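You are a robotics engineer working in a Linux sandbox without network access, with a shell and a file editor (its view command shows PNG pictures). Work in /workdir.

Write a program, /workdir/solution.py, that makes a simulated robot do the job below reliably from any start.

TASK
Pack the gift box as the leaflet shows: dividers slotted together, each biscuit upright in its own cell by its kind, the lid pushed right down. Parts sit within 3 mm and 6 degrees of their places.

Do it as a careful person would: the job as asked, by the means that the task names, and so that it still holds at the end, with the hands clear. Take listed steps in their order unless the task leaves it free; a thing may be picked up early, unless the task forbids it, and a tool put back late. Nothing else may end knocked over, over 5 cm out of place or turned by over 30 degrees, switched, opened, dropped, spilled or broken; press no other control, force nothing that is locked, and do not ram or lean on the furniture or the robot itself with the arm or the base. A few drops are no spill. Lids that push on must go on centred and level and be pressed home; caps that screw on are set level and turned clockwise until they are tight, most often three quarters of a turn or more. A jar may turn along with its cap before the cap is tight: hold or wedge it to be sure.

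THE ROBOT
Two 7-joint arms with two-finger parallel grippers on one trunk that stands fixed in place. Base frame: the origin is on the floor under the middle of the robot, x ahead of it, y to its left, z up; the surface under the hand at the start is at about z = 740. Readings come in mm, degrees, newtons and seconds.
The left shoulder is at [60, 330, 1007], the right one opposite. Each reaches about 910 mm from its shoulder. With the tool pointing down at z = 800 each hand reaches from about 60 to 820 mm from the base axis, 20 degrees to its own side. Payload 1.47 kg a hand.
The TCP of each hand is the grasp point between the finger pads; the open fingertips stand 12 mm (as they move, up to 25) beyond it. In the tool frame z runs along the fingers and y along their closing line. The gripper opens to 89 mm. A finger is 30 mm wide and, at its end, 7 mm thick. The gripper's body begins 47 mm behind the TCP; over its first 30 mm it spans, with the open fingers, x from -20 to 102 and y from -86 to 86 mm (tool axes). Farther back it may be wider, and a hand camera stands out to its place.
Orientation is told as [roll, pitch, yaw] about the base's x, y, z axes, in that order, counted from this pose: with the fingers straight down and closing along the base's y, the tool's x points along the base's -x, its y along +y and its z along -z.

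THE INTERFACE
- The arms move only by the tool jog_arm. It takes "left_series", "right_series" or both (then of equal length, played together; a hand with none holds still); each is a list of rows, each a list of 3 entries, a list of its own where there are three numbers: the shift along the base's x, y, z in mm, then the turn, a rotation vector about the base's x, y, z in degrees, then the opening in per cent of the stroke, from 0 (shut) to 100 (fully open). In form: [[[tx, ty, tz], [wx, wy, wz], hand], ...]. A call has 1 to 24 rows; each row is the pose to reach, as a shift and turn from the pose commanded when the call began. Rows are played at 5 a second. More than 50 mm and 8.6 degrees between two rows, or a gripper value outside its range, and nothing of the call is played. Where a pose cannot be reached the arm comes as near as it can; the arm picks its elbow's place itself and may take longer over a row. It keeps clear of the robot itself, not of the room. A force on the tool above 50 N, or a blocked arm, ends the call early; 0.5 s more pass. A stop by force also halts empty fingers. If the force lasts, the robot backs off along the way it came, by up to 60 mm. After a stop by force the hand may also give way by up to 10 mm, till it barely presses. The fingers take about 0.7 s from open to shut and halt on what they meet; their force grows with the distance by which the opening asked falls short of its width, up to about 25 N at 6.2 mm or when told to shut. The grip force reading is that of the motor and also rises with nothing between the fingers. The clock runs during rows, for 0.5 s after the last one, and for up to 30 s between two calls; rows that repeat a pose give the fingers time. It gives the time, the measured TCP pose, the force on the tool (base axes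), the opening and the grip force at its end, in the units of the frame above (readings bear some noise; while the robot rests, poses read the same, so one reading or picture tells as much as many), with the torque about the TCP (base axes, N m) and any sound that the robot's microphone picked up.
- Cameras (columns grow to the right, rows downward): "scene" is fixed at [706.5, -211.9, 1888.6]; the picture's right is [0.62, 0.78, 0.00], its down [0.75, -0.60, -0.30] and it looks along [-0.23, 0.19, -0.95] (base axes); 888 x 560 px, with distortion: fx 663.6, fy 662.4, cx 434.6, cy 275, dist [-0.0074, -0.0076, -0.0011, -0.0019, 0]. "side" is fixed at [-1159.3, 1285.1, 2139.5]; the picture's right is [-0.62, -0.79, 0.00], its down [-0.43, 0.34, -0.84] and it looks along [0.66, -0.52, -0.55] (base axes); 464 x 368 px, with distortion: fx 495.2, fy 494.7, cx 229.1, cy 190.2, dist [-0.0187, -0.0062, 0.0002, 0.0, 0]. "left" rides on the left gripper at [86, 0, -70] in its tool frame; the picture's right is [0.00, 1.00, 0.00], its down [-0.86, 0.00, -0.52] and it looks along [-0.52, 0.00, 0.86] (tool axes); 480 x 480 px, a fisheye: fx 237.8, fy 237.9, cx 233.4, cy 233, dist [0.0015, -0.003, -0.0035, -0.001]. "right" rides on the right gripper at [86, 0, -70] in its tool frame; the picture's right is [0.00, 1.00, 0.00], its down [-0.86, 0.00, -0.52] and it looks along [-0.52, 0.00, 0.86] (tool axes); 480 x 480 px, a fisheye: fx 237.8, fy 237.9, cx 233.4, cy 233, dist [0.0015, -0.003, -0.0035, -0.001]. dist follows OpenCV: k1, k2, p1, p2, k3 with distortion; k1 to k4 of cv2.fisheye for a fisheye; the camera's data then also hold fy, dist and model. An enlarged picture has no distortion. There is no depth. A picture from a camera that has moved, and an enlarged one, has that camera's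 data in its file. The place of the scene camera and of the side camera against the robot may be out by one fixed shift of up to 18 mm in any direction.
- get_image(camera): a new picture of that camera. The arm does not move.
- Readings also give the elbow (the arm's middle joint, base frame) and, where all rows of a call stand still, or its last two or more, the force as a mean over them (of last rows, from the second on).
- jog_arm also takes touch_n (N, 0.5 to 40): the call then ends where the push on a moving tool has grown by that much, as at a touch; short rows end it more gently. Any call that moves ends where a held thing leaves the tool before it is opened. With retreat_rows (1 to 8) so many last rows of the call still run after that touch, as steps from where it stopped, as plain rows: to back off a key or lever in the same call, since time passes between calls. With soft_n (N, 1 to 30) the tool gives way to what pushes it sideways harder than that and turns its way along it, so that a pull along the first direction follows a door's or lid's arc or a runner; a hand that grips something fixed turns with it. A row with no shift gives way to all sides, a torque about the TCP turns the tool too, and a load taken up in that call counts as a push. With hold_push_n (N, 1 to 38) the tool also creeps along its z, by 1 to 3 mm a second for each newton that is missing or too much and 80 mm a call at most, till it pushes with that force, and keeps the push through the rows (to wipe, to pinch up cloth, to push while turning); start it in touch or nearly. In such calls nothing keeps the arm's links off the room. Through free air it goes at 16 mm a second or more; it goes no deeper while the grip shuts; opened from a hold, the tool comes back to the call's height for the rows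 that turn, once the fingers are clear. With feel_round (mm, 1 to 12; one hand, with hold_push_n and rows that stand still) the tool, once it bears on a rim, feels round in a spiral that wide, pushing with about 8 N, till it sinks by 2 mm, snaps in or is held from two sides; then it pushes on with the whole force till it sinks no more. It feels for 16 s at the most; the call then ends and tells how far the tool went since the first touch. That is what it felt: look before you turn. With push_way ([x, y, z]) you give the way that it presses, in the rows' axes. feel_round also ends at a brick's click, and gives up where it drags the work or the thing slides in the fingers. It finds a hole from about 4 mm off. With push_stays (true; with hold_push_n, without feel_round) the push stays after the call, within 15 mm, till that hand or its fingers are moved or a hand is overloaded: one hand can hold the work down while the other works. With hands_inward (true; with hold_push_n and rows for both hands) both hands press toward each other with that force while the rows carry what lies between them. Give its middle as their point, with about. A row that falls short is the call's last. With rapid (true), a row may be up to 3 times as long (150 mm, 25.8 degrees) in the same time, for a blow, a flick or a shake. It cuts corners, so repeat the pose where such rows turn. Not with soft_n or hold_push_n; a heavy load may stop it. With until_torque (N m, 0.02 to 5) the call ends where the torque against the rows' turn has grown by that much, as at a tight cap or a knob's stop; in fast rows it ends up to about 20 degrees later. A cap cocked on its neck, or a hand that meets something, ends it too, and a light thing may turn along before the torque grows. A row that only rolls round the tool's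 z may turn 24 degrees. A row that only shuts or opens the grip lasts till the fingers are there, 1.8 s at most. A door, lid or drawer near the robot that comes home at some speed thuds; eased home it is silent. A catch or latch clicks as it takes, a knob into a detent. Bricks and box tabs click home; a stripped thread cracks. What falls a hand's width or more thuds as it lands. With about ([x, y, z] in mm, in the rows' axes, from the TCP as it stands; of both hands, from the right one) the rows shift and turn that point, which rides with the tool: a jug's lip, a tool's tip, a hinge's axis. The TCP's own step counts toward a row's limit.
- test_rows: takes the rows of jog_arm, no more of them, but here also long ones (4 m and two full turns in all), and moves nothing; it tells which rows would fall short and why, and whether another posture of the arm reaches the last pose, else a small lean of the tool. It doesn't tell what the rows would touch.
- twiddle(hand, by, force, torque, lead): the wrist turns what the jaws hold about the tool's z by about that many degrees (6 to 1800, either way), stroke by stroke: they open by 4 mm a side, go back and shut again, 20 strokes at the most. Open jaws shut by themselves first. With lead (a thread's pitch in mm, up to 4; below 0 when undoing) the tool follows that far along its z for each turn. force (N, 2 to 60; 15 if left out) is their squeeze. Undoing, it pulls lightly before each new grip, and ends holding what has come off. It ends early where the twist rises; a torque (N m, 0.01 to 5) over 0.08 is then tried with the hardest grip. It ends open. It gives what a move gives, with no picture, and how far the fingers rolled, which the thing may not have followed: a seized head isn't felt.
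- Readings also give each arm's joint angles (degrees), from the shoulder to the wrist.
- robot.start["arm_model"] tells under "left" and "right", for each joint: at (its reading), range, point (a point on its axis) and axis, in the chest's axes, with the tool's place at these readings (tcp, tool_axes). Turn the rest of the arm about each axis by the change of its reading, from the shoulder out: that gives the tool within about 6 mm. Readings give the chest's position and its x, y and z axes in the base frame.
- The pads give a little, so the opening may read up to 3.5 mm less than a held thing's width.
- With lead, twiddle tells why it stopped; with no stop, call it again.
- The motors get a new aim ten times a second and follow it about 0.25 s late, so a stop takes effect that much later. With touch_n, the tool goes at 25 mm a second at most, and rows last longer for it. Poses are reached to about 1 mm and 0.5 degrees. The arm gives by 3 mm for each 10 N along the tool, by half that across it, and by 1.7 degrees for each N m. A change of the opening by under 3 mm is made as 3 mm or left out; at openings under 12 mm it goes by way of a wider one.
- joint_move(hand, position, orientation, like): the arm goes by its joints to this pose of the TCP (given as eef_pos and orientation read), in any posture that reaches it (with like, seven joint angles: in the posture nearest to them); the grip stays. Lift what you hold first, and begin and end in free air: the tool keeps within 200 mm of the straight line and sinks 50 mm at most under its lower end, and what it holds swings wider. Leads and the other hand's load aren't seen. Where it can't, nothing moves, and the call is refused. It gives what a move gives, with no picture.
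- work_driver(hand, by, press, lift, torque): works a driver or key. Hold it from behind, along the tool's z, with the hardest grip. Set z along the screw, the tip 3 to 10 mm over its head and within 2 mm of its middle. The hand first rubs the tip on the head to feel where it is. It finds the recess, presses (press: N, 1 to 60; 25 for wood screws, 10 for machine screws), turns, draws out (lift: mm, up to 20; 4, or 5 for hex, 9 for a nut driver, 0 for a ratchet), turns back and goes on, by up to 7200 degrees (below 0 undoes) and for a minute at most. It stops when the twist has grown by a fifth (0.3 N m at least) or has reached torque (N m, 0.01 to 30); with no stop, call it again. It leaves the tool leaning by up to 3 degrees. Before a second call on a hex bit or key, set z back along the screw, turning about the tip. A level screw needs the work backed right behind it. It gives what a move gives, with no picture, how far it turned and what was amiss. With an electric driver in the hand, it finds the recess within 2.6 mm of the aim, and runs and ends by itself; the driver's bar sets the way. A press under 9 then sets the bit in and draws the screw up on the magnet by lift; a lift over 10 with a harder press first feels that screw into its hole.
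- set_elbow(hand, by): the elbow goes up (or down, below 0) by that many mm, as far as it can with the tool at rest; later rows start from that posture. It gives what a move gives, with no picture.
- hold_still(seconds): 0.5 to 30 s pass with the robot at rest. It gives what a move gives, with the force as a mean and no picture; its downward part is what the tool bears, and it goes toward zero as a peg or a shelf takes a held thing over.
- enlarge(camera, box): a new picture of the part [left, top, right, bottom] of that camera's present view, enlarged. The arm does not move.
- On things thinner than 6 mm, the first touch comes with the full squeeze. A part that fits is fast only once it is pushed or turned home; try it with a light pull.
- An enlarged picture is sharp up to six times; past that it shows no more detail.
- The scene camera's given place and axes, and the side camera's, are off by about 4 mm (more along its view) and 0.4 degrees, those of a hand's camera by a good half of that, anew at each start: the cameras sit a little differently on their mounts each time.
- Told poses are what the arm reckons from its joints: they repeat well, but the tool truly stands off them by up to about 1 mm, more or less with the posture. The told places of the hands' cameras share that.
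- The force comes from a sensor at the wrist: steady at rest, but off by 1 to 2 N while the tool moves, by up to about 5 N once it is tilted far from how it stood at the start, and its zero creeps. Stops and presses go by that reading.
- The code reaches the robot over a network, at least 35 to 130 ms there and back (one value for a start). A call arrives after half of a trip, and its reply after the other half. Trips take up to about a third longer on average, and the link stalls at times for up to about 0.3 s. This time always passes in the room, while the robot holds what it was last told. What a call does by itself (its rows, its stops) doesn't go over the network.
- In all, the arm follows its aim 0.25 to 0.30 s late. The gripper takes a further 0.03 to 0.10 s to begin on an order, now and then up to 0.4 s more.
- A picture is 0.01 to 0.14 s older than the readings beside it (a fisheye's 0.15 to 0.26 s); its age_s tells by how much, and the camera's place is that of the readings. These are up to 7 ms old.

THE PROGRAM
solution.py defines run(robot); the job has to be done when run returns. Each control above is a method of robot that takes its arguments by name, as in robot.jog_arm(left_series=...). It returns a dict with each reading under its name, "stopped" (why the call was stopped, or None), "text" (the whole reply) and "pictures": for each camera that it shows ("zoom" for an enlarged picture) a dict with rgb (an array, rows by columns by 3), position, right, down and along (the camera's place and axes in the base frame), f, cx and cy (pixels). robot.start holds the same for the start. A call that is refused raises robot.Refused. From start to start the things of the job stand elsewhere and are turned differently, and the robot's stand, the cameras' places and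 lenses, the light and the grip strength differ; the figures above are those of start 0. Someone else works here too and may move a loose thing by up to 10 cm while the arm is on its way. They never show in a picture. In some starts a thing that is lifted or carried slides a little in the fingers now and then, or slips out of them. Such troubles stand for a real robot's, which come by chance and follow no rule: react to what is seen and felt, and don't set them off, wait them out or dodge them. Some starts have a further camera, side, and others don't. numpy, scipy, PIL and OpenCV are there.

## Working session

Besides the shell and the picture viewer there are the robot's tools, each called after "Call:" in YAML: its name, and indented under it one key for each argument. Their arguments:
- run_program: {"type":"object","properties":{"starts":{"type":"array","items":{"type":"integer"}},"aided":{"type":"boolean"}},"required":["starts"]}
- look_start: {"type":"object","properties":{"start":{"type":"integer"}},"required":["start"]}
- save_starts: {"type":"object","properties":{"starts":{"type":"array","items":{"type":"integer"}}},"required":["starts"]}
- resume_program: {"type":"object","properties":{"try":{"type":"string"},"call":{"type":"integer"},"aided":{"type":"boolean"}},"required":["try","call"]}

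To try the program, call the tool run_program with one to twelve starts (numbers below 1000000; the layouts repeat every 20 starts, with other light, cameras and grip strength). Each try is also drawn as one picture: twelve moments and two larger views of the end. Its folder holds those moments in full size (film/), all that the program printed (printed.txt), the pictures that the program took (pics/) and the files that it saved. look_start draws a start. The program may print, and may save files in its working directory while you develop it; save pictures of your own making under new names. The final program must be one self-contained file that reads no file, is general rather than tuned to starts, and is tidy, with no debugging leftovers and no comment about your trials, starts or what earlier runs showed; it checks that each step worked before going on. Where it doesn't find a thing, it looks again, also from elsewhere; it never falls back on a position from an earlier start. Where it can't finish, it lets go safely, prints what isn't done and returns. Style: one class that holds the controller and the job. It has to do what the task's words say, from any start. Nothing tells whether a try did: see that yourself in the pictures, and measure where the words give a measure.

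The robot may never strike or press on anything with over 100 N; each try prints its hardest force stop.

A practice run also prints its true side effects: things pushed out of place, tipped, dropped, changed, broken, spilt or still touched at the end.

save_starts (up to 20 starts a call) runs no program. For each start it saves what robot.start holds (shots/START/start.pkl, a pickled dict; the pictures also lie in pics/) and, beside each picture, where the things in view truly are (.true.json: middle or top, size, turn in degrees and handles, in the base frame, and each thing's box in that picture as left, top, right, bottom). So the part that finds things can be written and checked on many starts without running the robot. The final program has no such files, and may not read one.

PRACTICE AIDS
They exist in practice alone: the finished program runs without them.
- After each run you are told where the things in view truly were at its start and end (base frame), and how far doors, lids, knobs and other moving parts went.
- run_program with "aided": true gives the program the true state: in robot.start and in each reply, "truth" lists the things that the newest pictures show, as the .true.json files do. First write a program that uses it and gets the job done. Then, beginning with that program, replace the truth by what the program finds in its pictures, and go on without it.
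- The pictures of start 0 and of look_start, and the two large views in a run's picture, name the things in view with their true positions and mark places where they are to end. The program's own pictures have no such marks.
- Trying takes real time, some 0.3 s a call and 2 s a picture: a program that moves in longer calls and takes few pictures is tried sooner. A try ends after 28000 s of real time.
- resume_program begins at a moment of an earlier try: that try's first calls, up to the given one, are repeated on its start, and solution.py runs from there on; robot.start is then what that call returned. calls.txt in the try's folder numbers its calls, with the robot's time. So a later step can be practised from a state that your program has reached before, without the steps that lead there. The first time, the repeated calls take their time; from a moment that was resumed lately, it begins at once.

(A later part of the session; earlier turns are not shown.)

View /workdir/v/scenes0.png

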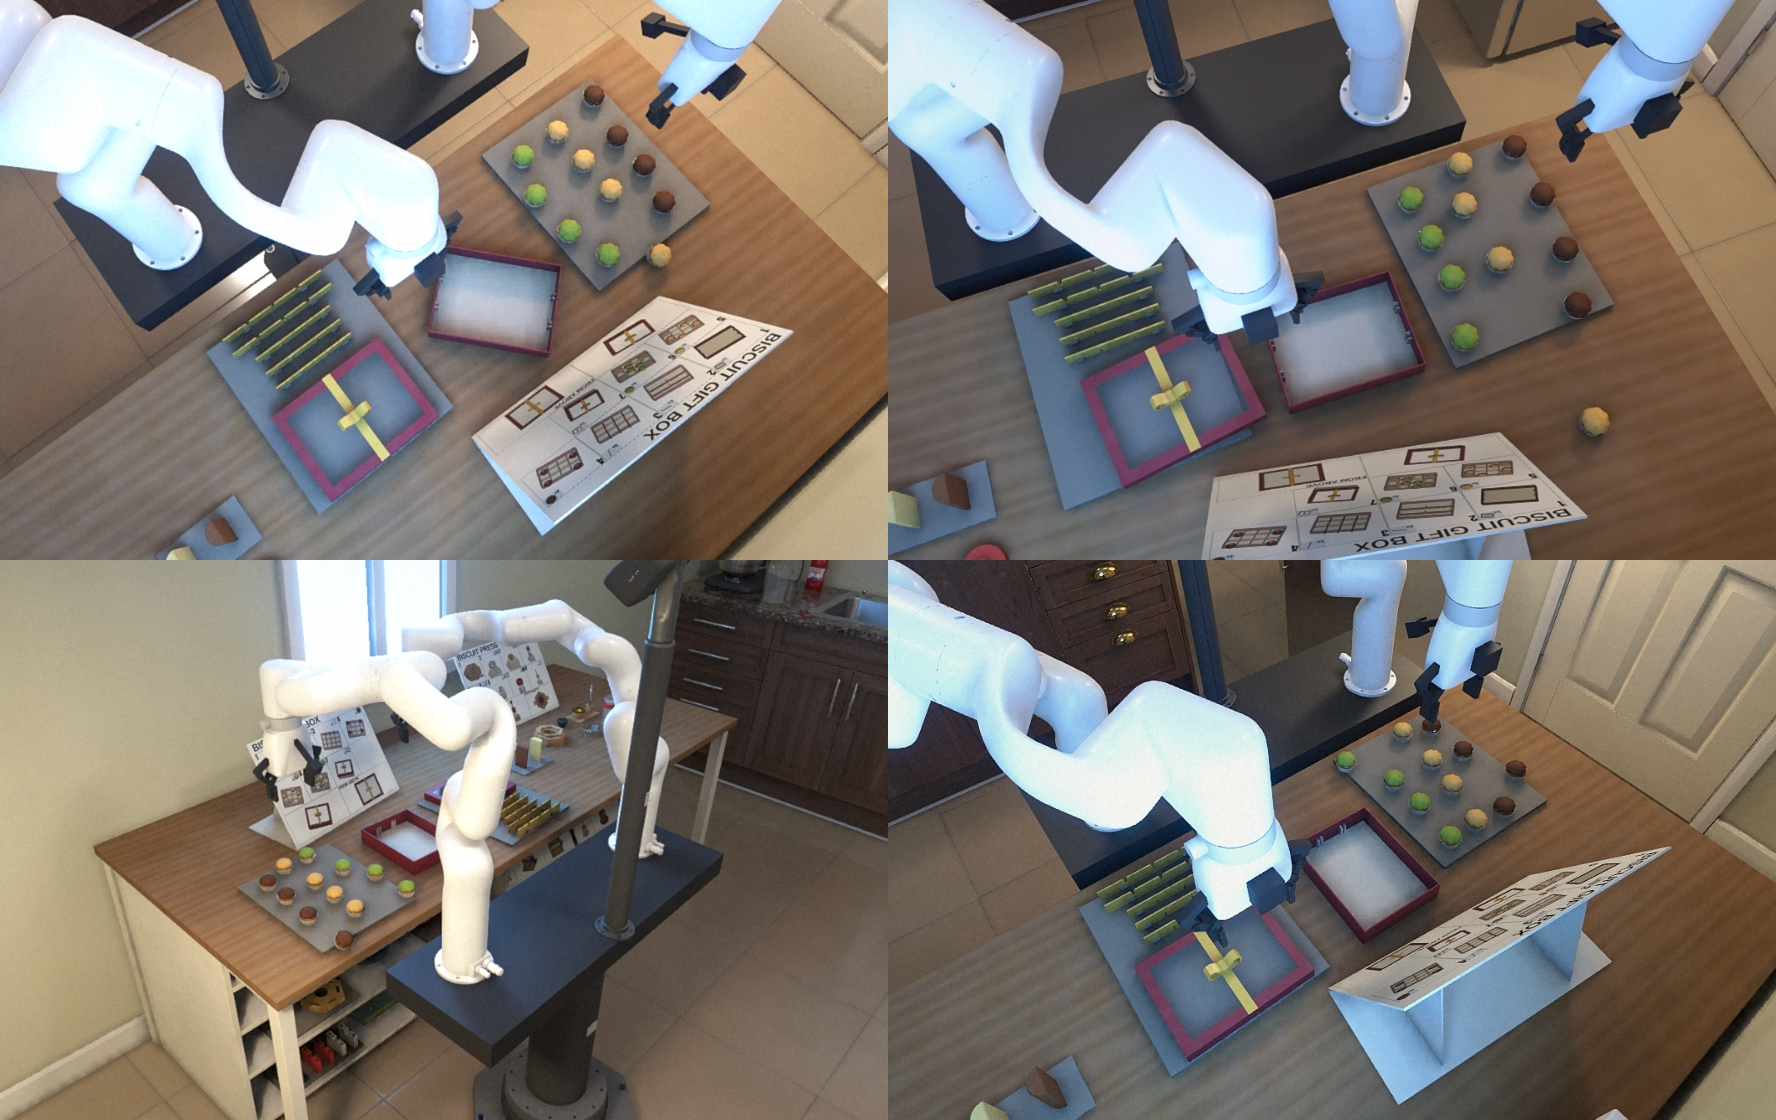

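```bash
cd /workdir; python3 - <<'E'
import pickle, json, numpy as np, cv2
for c in ['left','right']:
  for k in range(2):
    ims=[cv2.imread(f'shots/{s}/pics/000_{c}.png')[:400] for s in range(10*k,10*k+10)]
    for i,im in enumerate(ims): cv2.putText(im,str(10*k+i),(5,25),0,0.8,(255,255,255),2)
    ims+= [np.zeros_like(ims[0])]*2
    cv2.imwrite(f'v/{c}{k}.png',np.vstack([np.hstack(ims[:4]),np.hstack(ims[4:8]),np.hstack(ims[8:])]))
E
```

```text
(no output)
```

View /workdir/v/right0.png

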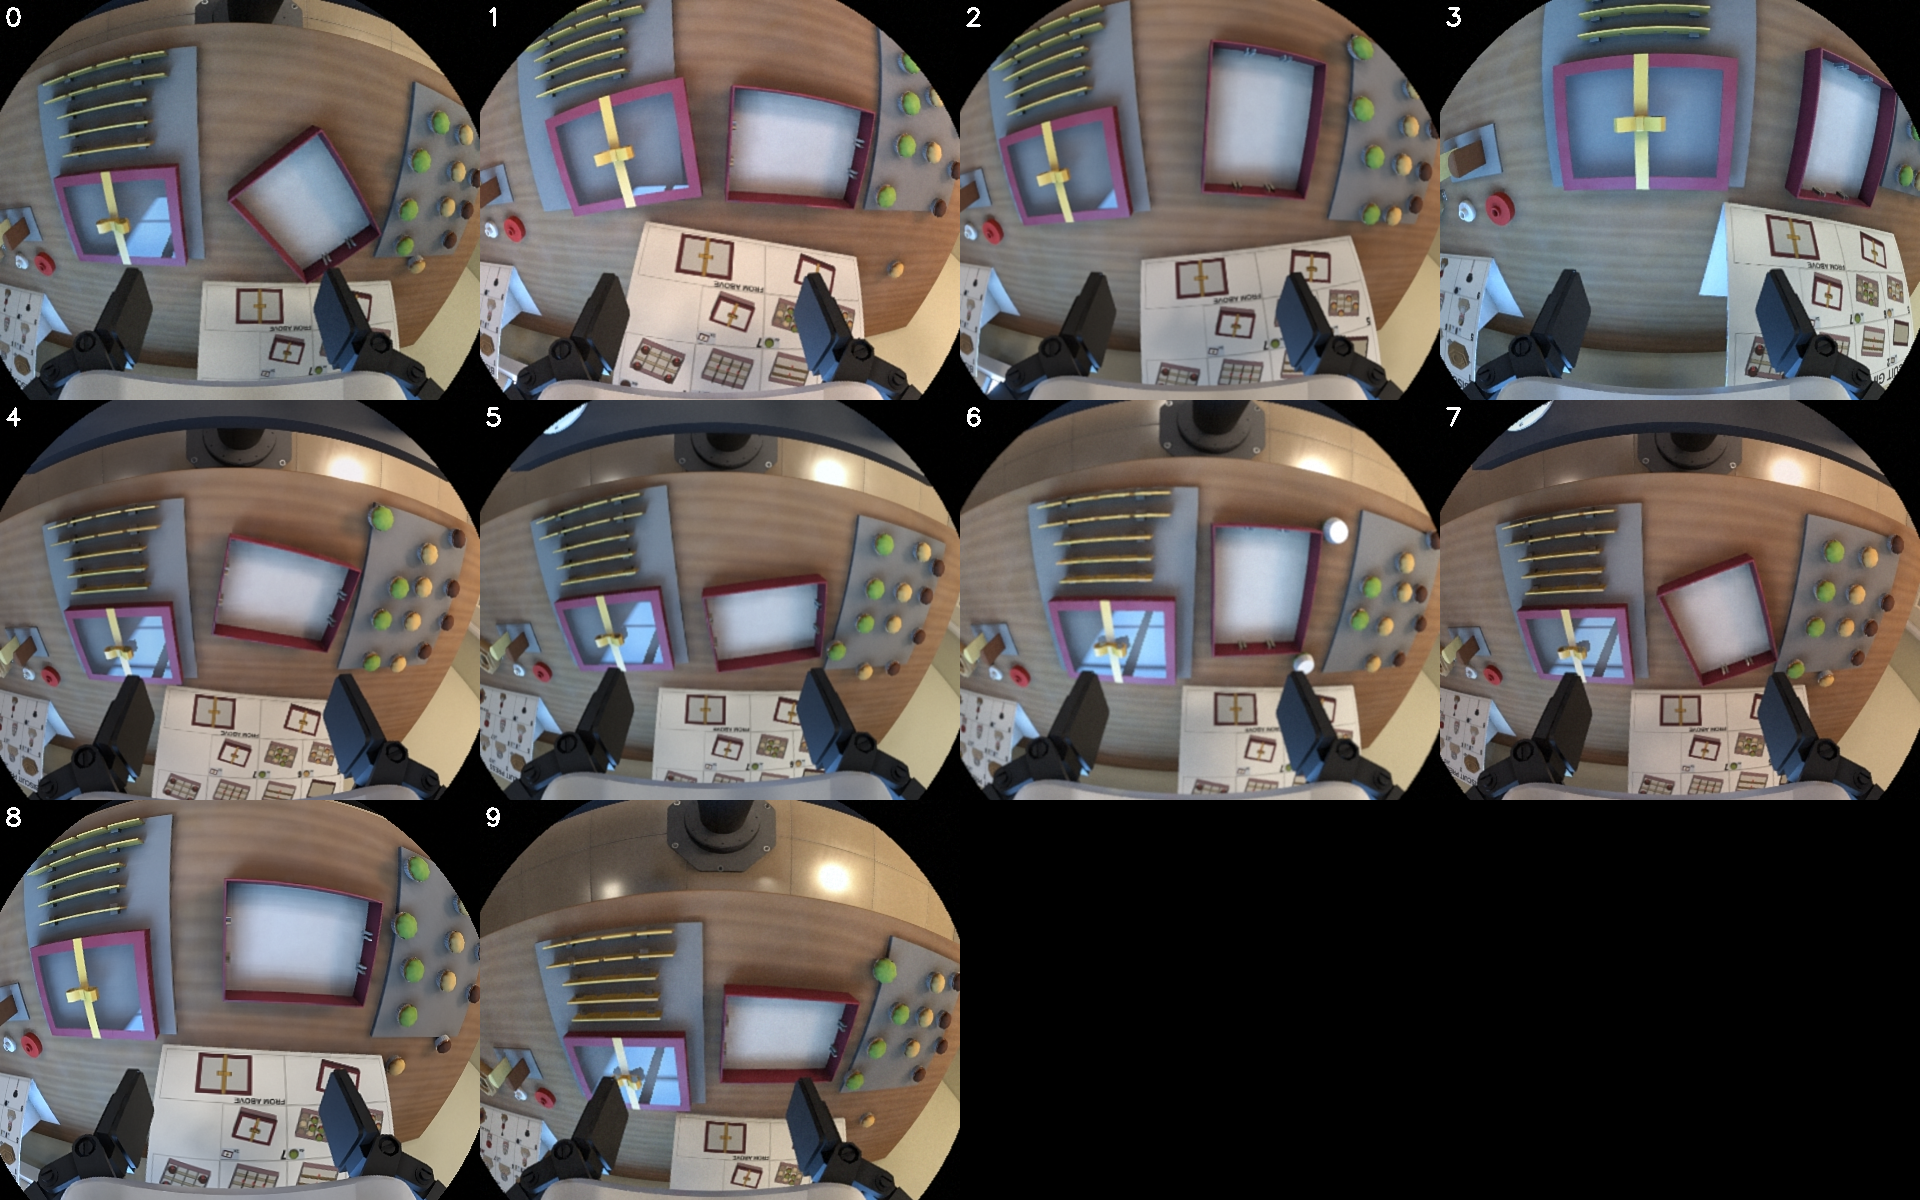

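View /workdir/v/left1.png

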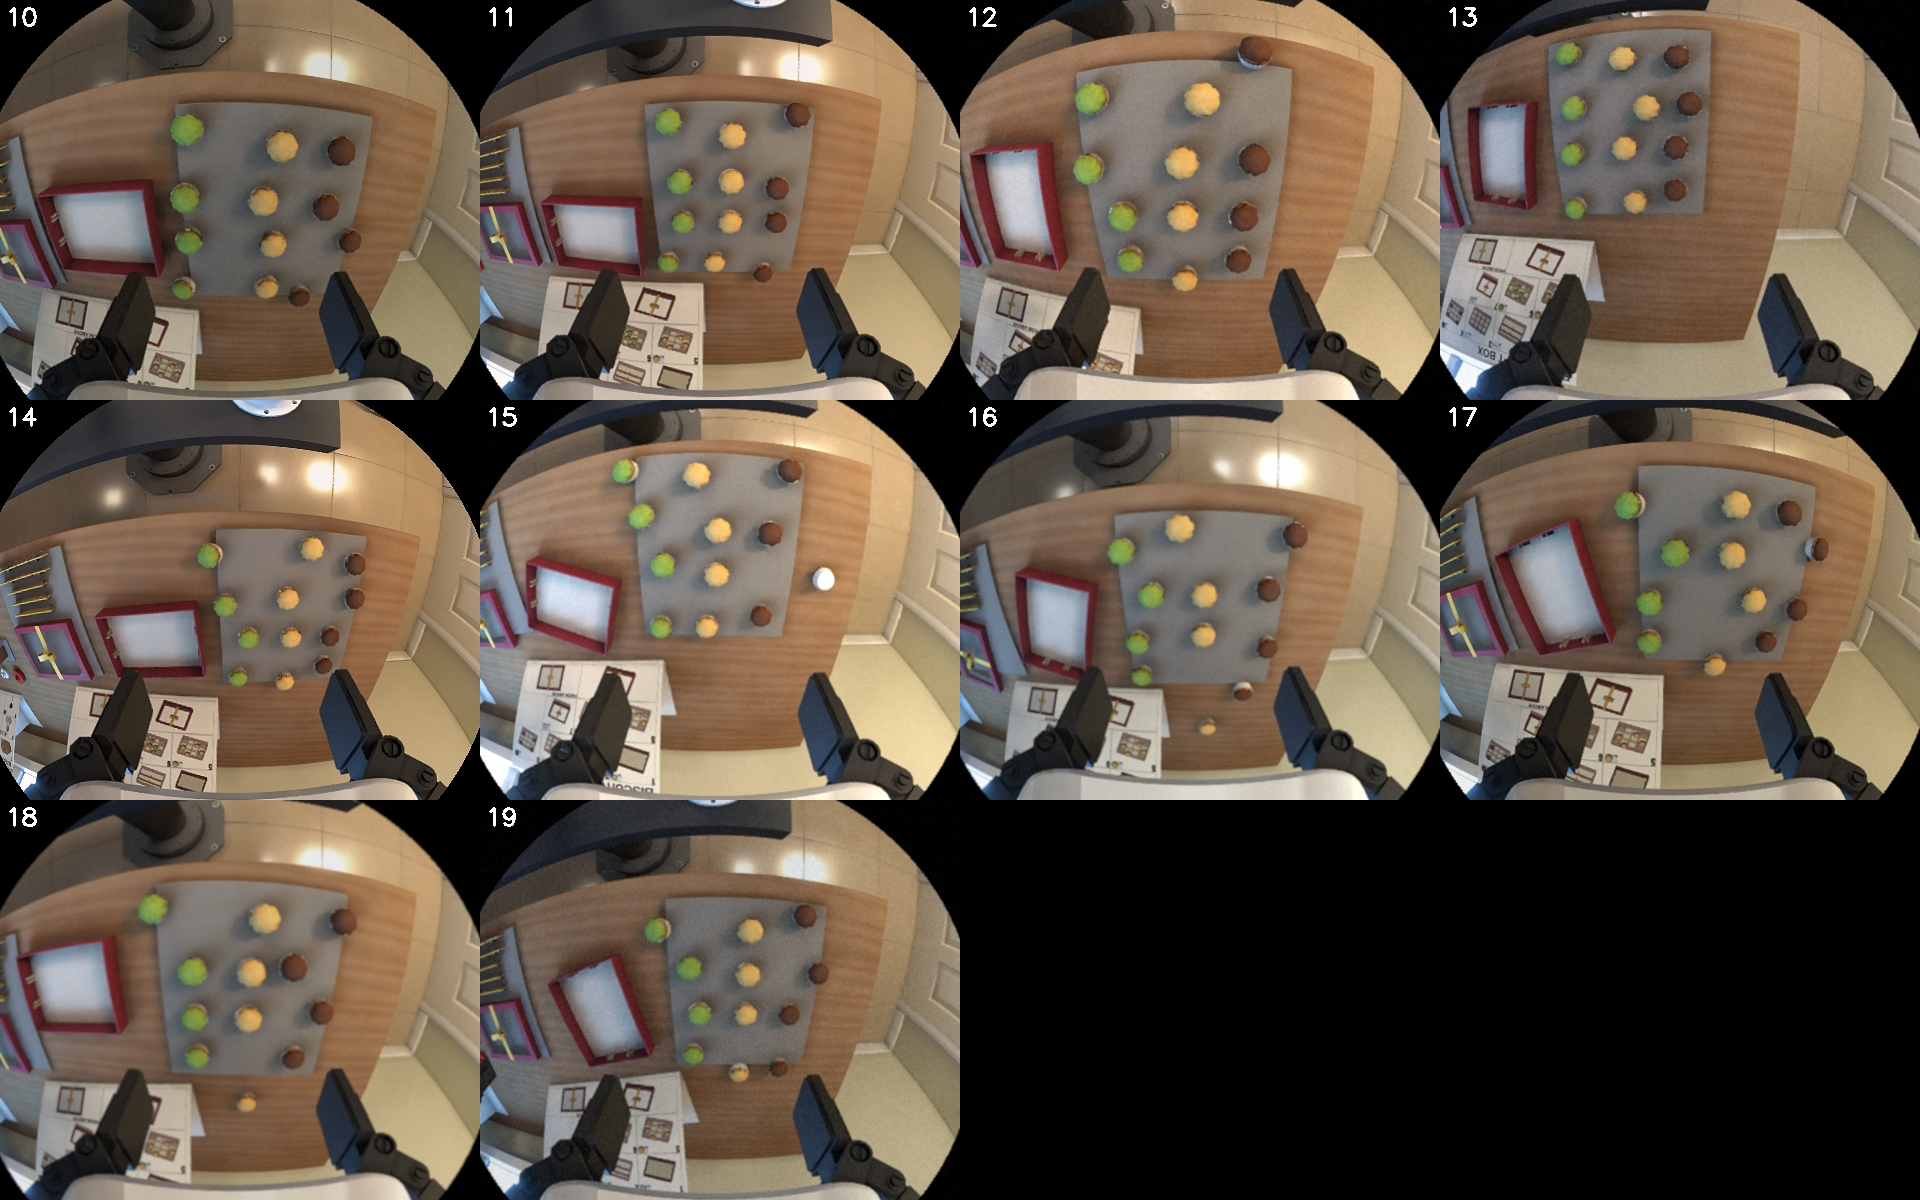

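```bash
cd /workdir; mkdir -p dev; cat > dev/base.py <<'E'
import numpy as np, cv2, pickle, time
from scipy.spatial.transform import Rotation as Rot
R0=np.diag([-1.,1.,-1.])
def rpy2R(o): return Rot.from_euler('xyz',o,degrees=True).as_matrix()@R0
def Rz(a): return Rot.from_euler('z',a,degrees=True).as_matrix()
def Ry(a): return Rot.from_euler('y',a,degrees=True).as_matrix()
def Rx(a): return Rot.from_euler('x',a,degrees=True).as_matrix()
class B:
    def __init__(s,robot):
        s.r=robot; s.last=robot.start; s.n=0
        s.cmd={h:(np.array(robot.start[h+'_eef_pos']),rpy2R(robot.start[h+'_orientation'])) for h in('left','right')}
        s.grip={h:min(100,robot.start[h+'_grip_width']/0.888) for h in('left','right')}
    def pos(s,h): return np.array(s.last[h+'_eef_pos'])
    def move(s,h,p=None,R=None,g=None,step=45,hold=0,**kw):
        p0,Ra=s.cmd[h]
        p=p0 if p is None else np.array(p,float); R=Ra if R is None else R
        if g is not None: s.grip[h]=g
        w=Rot.from_matrix(R@Ra.T).as_rotvec(degrees=True); d=p-p0
        n=max(1,int(np.ceil(max(np.linalg.norm(d)/step,np.linalg.norm(w)/8))))
        k=0
        while k<n:
            m=min(24-hold,n-k)
            rows=[[list(d*i/n),list(w*i/n),s.grip[h]] for i in range(1,m+1)]
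            rows+=[rows[-1]]*hold
            s.last=s.r.jog_arm(**{h+'_series':rows},**kw); k+=m
            if s.last['stopped']: print('STOP',s.last['stopped']); break
        s.cmd[h]=(p,R)
        if s.last['stopped']: s.cmd[h]=(s.pos(h),rpy2R(s.last[h+'_orientation']))
        return s.last
    def save(s,name,r):
        pickle.dump(dict(r),open(name+'.pkl','wb'))
    def snap(s,h,name):
        r=s.r.get_image(camera=h); s.save(name,r); return r
    def zoom(s,h,box,name):
        r=s.r.enlarge(camera=h,box=box); s.save(name,r); return r
E
cat dev/base.py > solution.py; cat >> solution.py <<'E'
def run(robot):
    b=B(robot)
    t=time.time()
    print({k:(v if k!='pictures' else list(v)) for k,v in robot.start.items() if k in('truth',)})
    r=b.move('right',[470,40,1010],Ry(-35)@R0)
    print(r['text'], list(r.keys()), list(r['pictures']), time.time()-t)
    r=b.snap('right','a0'); print(r['text'], list(r.keys()), time.time()-t)
    r=b.zoom('right',[110,60,370,320],'a1'); print(r['text'], list(r.keys()),{k:(v if k!='rgb' else v.shape) for k,v in r['pictures']['zoom'].items()}, time.time()-t)
    b.move('right',[530,58,900],R0)
    b.snap('right','a2')
    b.move('right',[380,-252,850],R0)
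    b.snap('right','a3')
    b.zoom('right',[90,20,390,320],'a4')
    b.move('right',[530,-252,870],R0)
    b.snap('right','a5')
    b.zoom('right',[140,60,340,260],'a6')
    b.move('left',[427,362,830],R0)
    b.snap('left','a7')
    b.zoom('left',[160,130,310,280],'a8')
    print(time.time()-t)
E
```

```text
(no output)
```

Call:
run_program:
  starts: [0]
  aided: true

```text
start 0: the program ran to its end; ended at 10 s after 14 calls; force stops 0; side effects: none; picture: runs/002_start0/film.png
truly, at the start (base frame, mm): gift box middle [531.0, 58.0, 761.0], turned 41.0 degrees; long divider middle [297.0, -251.0, 762.0], turned -90.0 degrees; long divider middle [328.0, -252.0, 762.0], turned -90.0 degrees; short divider middle [359.0, -252.0, 762.0], turned -90.0 degrees; short divider middle [390.0, -252.0, 762.0], turned -90.0 degrees; short divider middle [421.0, -252.0, 762.0], turned -90.0 degrees; chocolate sandwich biscuit middle [336.0, 472.0, 766.0], turned -41.0 degrees; vanilla sandwich biscuit middle [351.0, 364.0, 766.0], turned 112.0 degrees; pistachio sandwich biscuit middle [349.0, 279.0, 766.0], turned 135.0 degrees; chocolate sandwich biscuit middle [429.0, 447.0, 766.0], turned 158.0 degrees; vanilla sandwich biscuit middle [427.0, 362.0, 766.0], turned -179.0 degrees; pistachio sandwich biscuit middle [424.0, 245.0, 766.0], turned 53.0 degrees; pistachio sandwich biscuit middle [515.0, 246.0, 766.0], turned 170.0 degrees; vanilla sandwich biscuit middle [503.0, 360.0, 766.0], turned -110.0 degrees; chocolate sandwich biscuit middle [505.0, 445.0, 766.0], turned -87.0 degrees; pistachio sandwich biscuit middle [593.0, 270.0, 766.0], turned -37.0 degrees
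truly, at the end (base frame, mm): gift box middle [531.0, 58.0, 761.0], turned 41.0 degrees; long divider middle [297.0, -251.0, 762.0], turned -90.0 degrees; long divider middle [328.0, -252.0, 762.0], turned -90.0 degrees; short divider middle [359.0, -252.0, 762.0], turned -90.0 degrees; short divider middle [390.0, -252.0, 762.0], turned -90.0 degrees; short divider middle [421.0, -252.0, 762.0], turned -90.0 degrees; chocolate sandwich biscuit middle [336.0, 472.0, 766.0], turned -41.0 degrees; vanilla sandwich biscuit middle [351.0, 364.0, 766.0], turned 112.0 degrees; pistachio sandwich biscuit middle [349.0, 279.0, 766.0], turned 135.0 degrees; chocolate sandwich biscuit middle [429.0, 447.0, 766.0], turned 158.0 degrees; vanilla sandwich biscuit middle [427.0, 362.0, 766.0], turned -179.0 degrees; pistachio sandwich biscuit middle [424.0, 245.0, 766.0], turned 53.0 degrees; pistachio sandwich biscuit middle [515.0, 246.0, 766.0], turned 170.0 degrees; vanilla sandwich biscuit middle [503.0, 360.0, 766.0], turned -110.0 degrees; chocolate sandwich biscuit middle [505.0, 445.0, 766.0], turned -87.0 degrees; pistachio sandwich biscuit middle [593.0, 270.0, 766.0], turned -37.0 degrees
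0.0, 782.0]}, {'name': 'pistachio sandwich biscuit', 'centre': [424.0, 245.0, 766.0], 'size': [42.0, 42.0, 32.0], 'yaw': 53.0, 'tilt': 0, 'foot_top_z': [750.0, 782.0]}, {'name': 'pistachio sandwich biscuit', 'centre': [515.0, 246.0, 766.0], 'size': [42.0, 42.0, 32.0], 'yaw': 170.0, 'tilt': 0, 'foot_top_z': [750.0, 782.0]}, {'name': 'vanilla sandwich biscuit', 'centre': [503.0, 360.0, 766.0], 'size': [42.0, 42.0, 32.0], 'yaw': -110.0, 'tilt': 0, 'foot_top_z': [750.0, 782.0]}, {'name': 'chocolate sandwich biscuit', 'centre': [505.0, 445.0, 766.0], 'size': [42.0, 42.0, 32.0], 'yaw': -87.0, 'tilt': 0, 'foot_top_z': [750.0, 782.0]}, {'name': 'pistachio sandwich biscuit', 'centre': [593.0, 270.0, 766.0], 'size': [42.0, 42.0, 32.0], 'yaw': -37.0, 'tilt': 0, 'foot_top_z': [750.0, 782.0]}]}
time: 1.6
left_eef_pos: [501.1, 420.2, 1007.6]
left_orientation: [0.0, 0.0, 0.0]
left_force: [-0.1, -0.1, 0.1]
left_moment: [0.01, -0.02, 0.0]
left_grip_width: 88.8
left_gripper_force: 0.0
left_joint angles: [-92.8, -20.8, 72.1, 115.0, 20.7, 72.8, 151.8]
left_elbow: [114.0, 244.0, 1287.0]
right_eef_pos: [470.2, 39.2, 1009.7]
right_orientation: [0.0, -34.8, 0.0]
right_force: [0.1, -0.2, -0.1]
right_moment: [0.02, -0.02, 0.01]
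right_grip_width: 88.8
right_gripper_force: 0.1
right_joint angles: [36.3, 0.0, 13.3, 119.2, -39.0, 43.7, -105.7]
right_elbow: [93.8, -290.0, 1300.0]
right joints allow a turn about the tool's z of: [280.0, -70.0]
chest position: [0.0, 0.1, 1006.9]
chest axes: [[1.0, 0.0, 0.0], [0.0, 1.0, 0.0], [0.0, 0.0, 1.0]] ['stopped', 'text', 'time', 'left_eef_pos', 'left_orientation', 'left_force', 'left_moment', 'left_grip_width', 'left_gripper_force', 'left_joint angles', 'left_elbow', 'right_eef_pos', 'right_orientation', 'right_force', 'right_moment', 'right_grip_width', 'right_gripper_force', 'right_joint angles', 'right_elbow', "right joints allow a turn about the tool's z of", 'chest position', 'chest axes', 'truth', 'pictures'] [] 1.869793176651001
taken ['stopped', 'text', 'taken', 'truth', 'pictures'] 3.258700370788574
1.30 times; it has an f, cx and cy of its own ['stopped', 'text', '1.30 times; it has an f, cx and cy of its own', 'truth', 'pictures'] {'position': array([ 359.6,   39.3, 1018.7]), 'right': array([-5.e-04,  1.e+00,  5.e-04]), 'down': array([ 4.077e-01, -3.000e-04,  9.131e-01]), 'along': array([ 9.131e-01,  7.000e-04, -4.077e-01]), 'f': 308.3, 'cx': 223.5, 'cy': 334.9, 'age_s': 0.181, 'rgb': (480, 480, 3)} 4.2972307205200195
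20.598169326782227
```

```bash
cd /workdir; ls -R runs/002_start0 | head -60; cat runs/002_start0/calls.txt; ls; cat runs/002_start0/printed.txt | cut -c1-300 | head -5
```

```text
runs/002_start0:
a0.pkl
a1.pkl
a2.pkl
a3.pkl
a4.pkl
a5.pkl
a6.pkl
a7.pkl
a8.pkl
calls.txt
film
film.png
pics
printed.txt
solution.py

runs/002_start0/film:
00_0s.png
01_0s.png
02_0s.png
03_6s.png
04_6s.png
05_6s.png
06_6s.png
07_6s.png
08_6s.png
09_10s.png
10_10s.png
11_10s.png

runs/002_start0/pics:
000_left.json
000_left.png
000_right.json
000_right.png
000_scene.json
000_scene.png
000_side.json
000_side.png
002_right.json
002_right.png
003_zoom.json
003_zoom.png
005_right.json
005_right.png
008_right.json
008_right.png
009_zoom.json
009_zoom.png
011_right.json
011_right.png
012_zoom.json
012_zoom.png
014_left.json
014_left.png
015_zoom.json
015_zoom.png
1 1.6 s jog_arm
2 1.8 s get_image
3 1.8 s enlarge
4 3.6 s jog_arm
5 3.7 s get_image
6 6.0 s jog_arm
7 6.0 s get_image
8 6.1 s enlarge
9 7.6 s jog_arm
10 7.7 s get_image
11 7.8 s enlarge
12 9.4 s jog_arm
13 9.5 s get_image
14 9.6 s enlarge
dev
pics
runs
shots
solution.py
start0
v
{'truth': [{'name': 'gift box', 'centre': [531.0, 58.0, 761.0], 'size': [212.0, 161.0, 42.0], 'yaw': 41.0, 'tilt': 0, 'foot_top_z': [740.0, 782.0]}, {'name': 'long divider', 'centre': [297.0, -251.0, 762.0], 'size': [204.0, 3.0, 24.0], 'yaw': -90.0, 'tilt': 0, 'foot_top_z': [750.0, 774.0]}, {'name':
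time: 1.6
left_eef_pos: [501.1, 420.2, 1007.6]
left_orientation: [0.0, 0.0, 0.0]
left_force: [-0.1, -0.1, 0.1]
```

View /workdir/runs/002_start0/film.png

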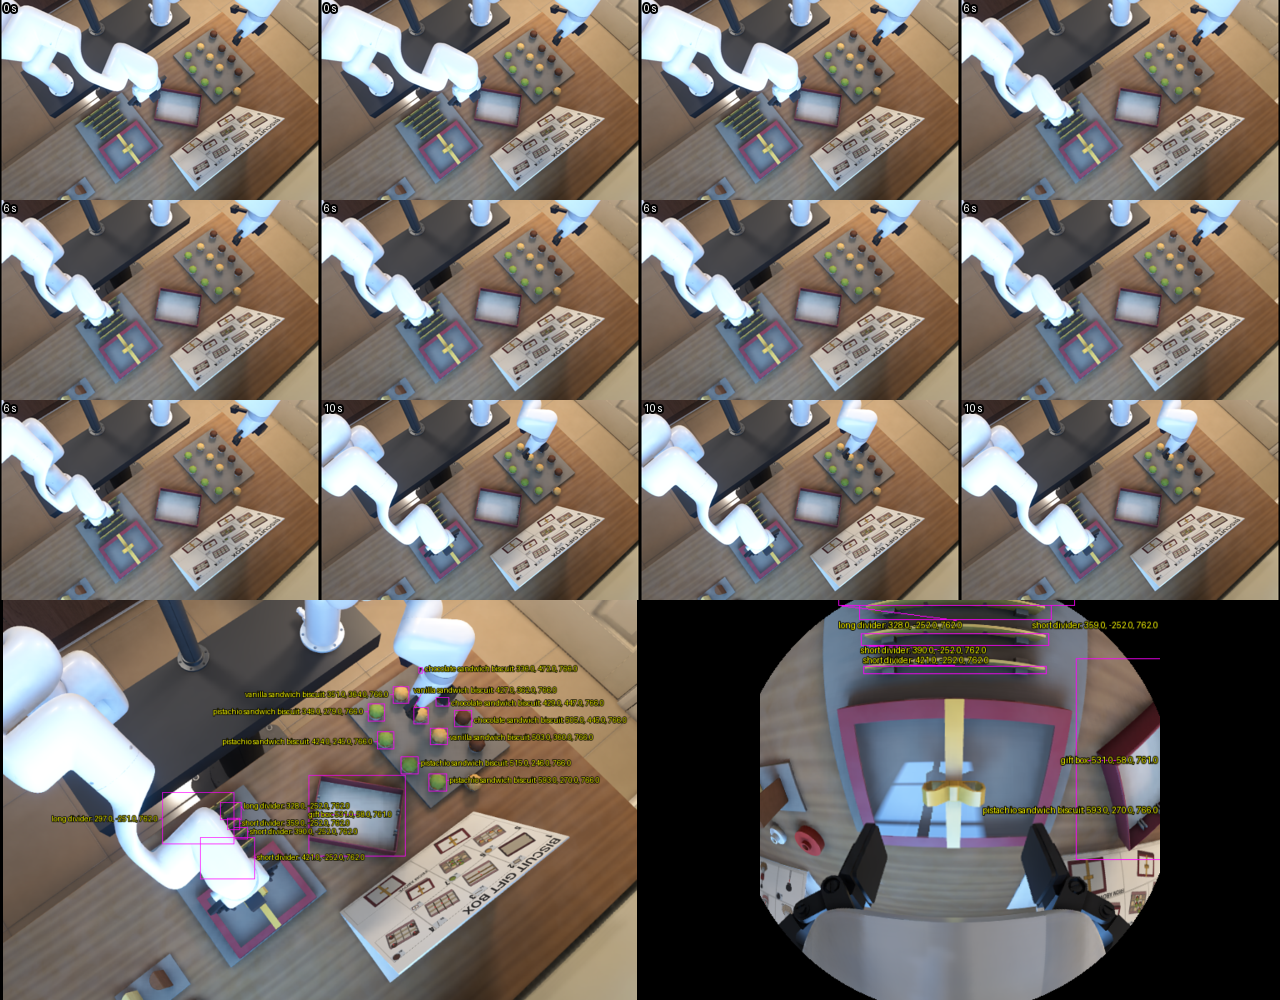

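```bash
cd /workdir; cat > dev/mont.py <<'E'
import sys,cv2,numpy as np
def mont(files,out,cols=3,size=None,label=True):
    ims=[cv2.imread(f) if isinstance(f,str) else f for f in files]
    if size is None: size=(max(i.shape[1] for i in ims),max(i.shape[0] for i in ims))
    o=[]
    for f,i in zip(files,ims):
        k=min(size[0]/i.shape[1],size[1]/i.shape[0]); i=cv2.resize(i,None,fx=k,fy=k,interpolation=cv2.INTER_CUBIC if k>1 else cv2.INTER_AREA)
        c=np.zeros((size[1],size[0],3),np.uint8); c[:i.shape[0],:i.shape[1]]=i[:size[1],:size[0]]
        if label and isinstance(f,str): cv2.putText(c,f.split('/')[-1][:-4],(3,14),0,0.5,(0,255,255),1)
        o.append(c)
    while len(o)%cols: o.append(np.zeros_like(o[0]))
    cv2.imwrite(out,np.vstack([np.hstack(o[i:i+cols]) for i in range(0,len(o),cols)]))
if __name__=='__main__':
    out,cols,sz=sys.argv[1],int(sys.argv[2]),int(sys.argv[3])
    mont(sys.argv[4:],out,cols,(sz,sz))
E
cd runs/002_start0/pics; python3 /workdir/dev/mont.py /workdir/v/m.png 3 600 002_right.png 003_zoom.png 005_right.png 008_right.png 009_zoom.png 011_right.png 012_zoom.png 014_left.png 015_zoom.png
```

```text
(no output)
```

View /workdir/v/m.png

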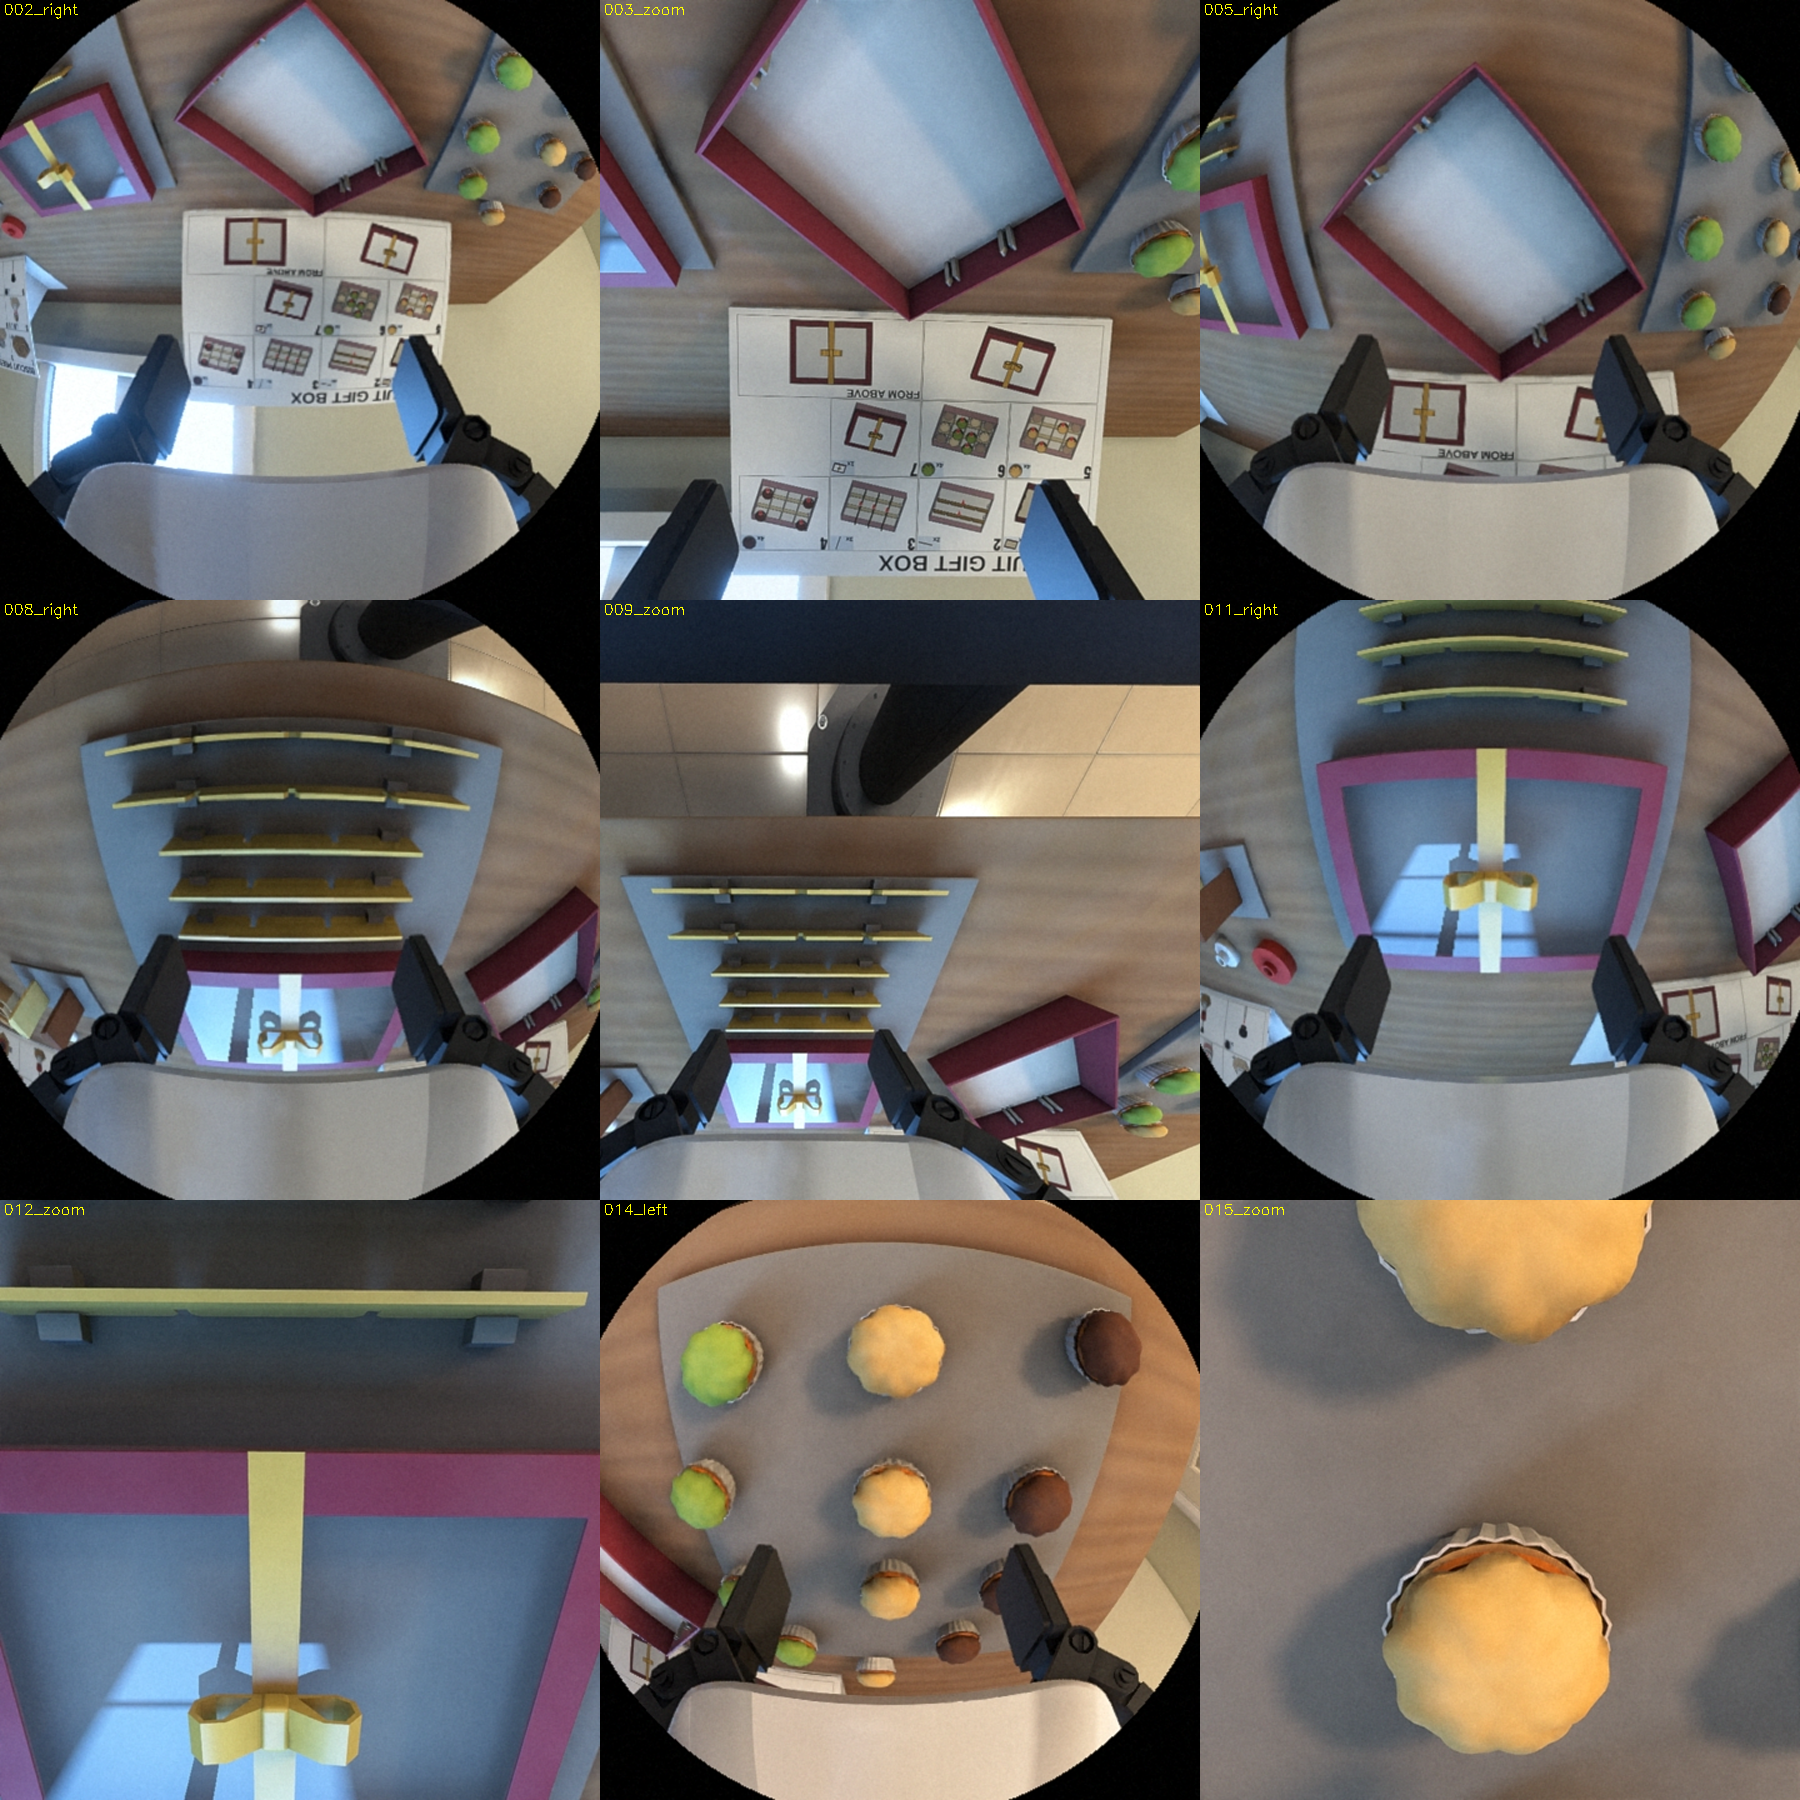

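```bash
cd /workdir; cat dev/base.py > solution.py; cat >> solution.py <<'E'
def px(r,cam,P):
    c=r['pictures'][cam]; d=np.array(P,float)-c['position']
    x,y,z=d@c['right'],d@c['down'],d@c['along']
    th=np.arctan2(np.hypot(x,y),z); k=th/np.hypot(x,y)
    return c['cx']+c['f']*k*x,c['cy']+c['f']*k*y
def zat(b,r,cam,P,half,name):
    u,v=px(r,cam,P)
    return b.zoom(cam,[int(u-half),int(v-half),int(u+half),int(v+half)],name)
def run(robot):
    b=B(robot)
    r=b.move('right',[520,40,1040],Ry(-35)@R0)
    r=b.snap('right','a0')
    b.zoom('right',[130,130,380,380],'a1')
    b.zoom('right',[140,190,260,310],'a2')
    b.zoom('right',[245,190,365,310],'a3')
    b.move('right',[520,40,1000],R0)
    b.move('right',[560,83,860],Rz(41)@R0)
    r=b.snap('right','a4')
    zat(b,r,'right',[531+104*.755,58+104*.656,760],45,'a5')
    b.move('right',[520,40,950],R0)
    b.move('right',[300,-252,860],Ry(-30)@R0)
    r=b.snap('right','a6')
    zat(b,r,'right',[297,-251,762],130,'a7')
    zat(b,r,'right',[297,-211,762],50,'a8')
    zat(b,r,'right',[359,-230,762],50,'a9')
    b.move('right',[480,-252,850],Ry(-35)@R0)
    r=b.snap('right','a10')
    zat(b,r,'right',[530,-252,780],45,'a11')
    b.move('right',[480,-252,900],R0)
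    b.move('left',[380,364,900],R0)
    b.move('left',[350,364,830],Ry(-45)@R0)
    r=b.snap('left','a12')
    zat(b,r,'left',[351,364,766],50,'a13')
E
```

```text
(no output)
```

Call:
run_program:
  starts: [0]
  aided: true

```text
start 0: the program ran to its end; ended at 18 s after 23 calls; force stops 0; side effects: none; picture: runs/003_start0/film.png
truly, at the start (base frame, mm): gift box middle [531.0, 58.0, 761.0], turned 41.0 degrees; long divider middle [297.0, -251.0, 762.0], turned -90.0 degrees; long divider middle [328.0, -252.0, 762.0], turned -90.0 degrees; short divider middle [359.0, -252.0, 762.0], turned -90.0 degrees; short divider middle [390.0, -252.0, 762.0], turned -90.0 degrees; short divider middle [421.0, -252.0, 762.0], turned -90.0 degrees; chocolate sandwich biscuit middle [336.0, 472.0, 766.0], turned -41.0 degrees; vanilla sandwich biscuit middle [351.0, 364.0, 766.0], turned 112.0 degrees; pistachio sandwich biscuit middle [349.0, 279.0, 766.0], turned 135.0 degrees; chocolate sandwich biscuit middle [429.0, 447.0, 766.0], turned 158.0 degrees; vanilla sandwich biscuit middle [427.0, 362.0, 766.0], turned -179.0 degrees; pistachio sandwich biscuit middle [424.0, 245.0, 766.0], turned 53.0 degrees; pistachio sandwich biscuit middle [515.0, 246.0, 766.0], turned 170.0 degrees; vanilla sandwich biscuit middle [503.0, 360.0, 766.0], turned -110.0 degrees; chocolate sandwich biscuit middle [505.0, 445.0, 766.0], turned -87.0 degrees; pistachio sandwich biscuit middle [593.0, 270.0, 766.0], turned -37.0 degrees
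truly, at the end (base frame, mm): gift box middle [531.0, 58.0, 761.0], turned 41.0 degrees; long divider middle [297.0, -251.0, 762.0], turned -90.0 degrees; long divider middle [328.0, -252.0, 762.0], turned -90.0 degrees; short divider middle [359.0, -252.0, 762.0], turned -90.0 degrees; short divider middle [390.0, -252.0, 762.0], turned -90.0 degrees; short divider middle [421.0, -252.0, 762.0], turned -90.0 degrees; chocolate sandwich biscuit middle [336.0, 472.0, 766.0], turned -41.0 degrees; vanilla sandwich biscuit middle [351.0, 364.0, 766.0], turned 112.0 degrees; pistachio sandwich biscuit middle [349.0, 279.0, 766.0], turned 135.0 degrees; chocolate sandwich biscuit middle [429.0, 447.0, 766.0], turned 158.0 degrees; vanilla sandwich biscuit middle [427.0, 362.0, 766.0], turned -179.0 degrees; pistachio sandwich biscuit middle [424.0, 245.0, 766.0], turned 53.0 degrees; pistachio sandwich biscuit middle [515.0, 246.0, 766.0], turned 170.0 degrees; vanilla sandwich biscuit middle [503.0, 360.0, 766.0], turned -110.0 degrees; chocolate sandwich biscuit middle [505.0, 445.0, 766.0], turned -87.0 degrees; pistachio sandwich biscuit middle [593.0, 270.0, 766.0], turned -37.0 degrees
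```

```bash
cd /workdir; cat > dev/pk.py <<'E'
import sys,pickle,cv2,numpy as np
sys.path.insert(0,'/workdir/dev')
from mont import mont
def load(f):
    r=pickle.load(open(f,'rb')); return list(r['pictures'].values())[0]
if __name__=='__main__':
    out,cols,sz=sys.argv[1],int(sys.argv[2]),int(sys.argv[3])
    ims=[]
    for f in sys.argv[4:]:
        rot=f.endswith('r'); f=f.rstrip('r')
        im=load(f+'.pkl')['rgb'][:,:,::-1].copy()
        if rot: im=im[::-1,::-1].copy()
        ims.append(im)
    mont(ims,out,cols,(sz,sz))
E
cd runs/003_start0; python3 /workdir/dev/pk.py /workdir/v/m.png 3 600 a1r a2r a3r a5r a7r a8r a9r a11r a13r
```

```text
(no output)
```

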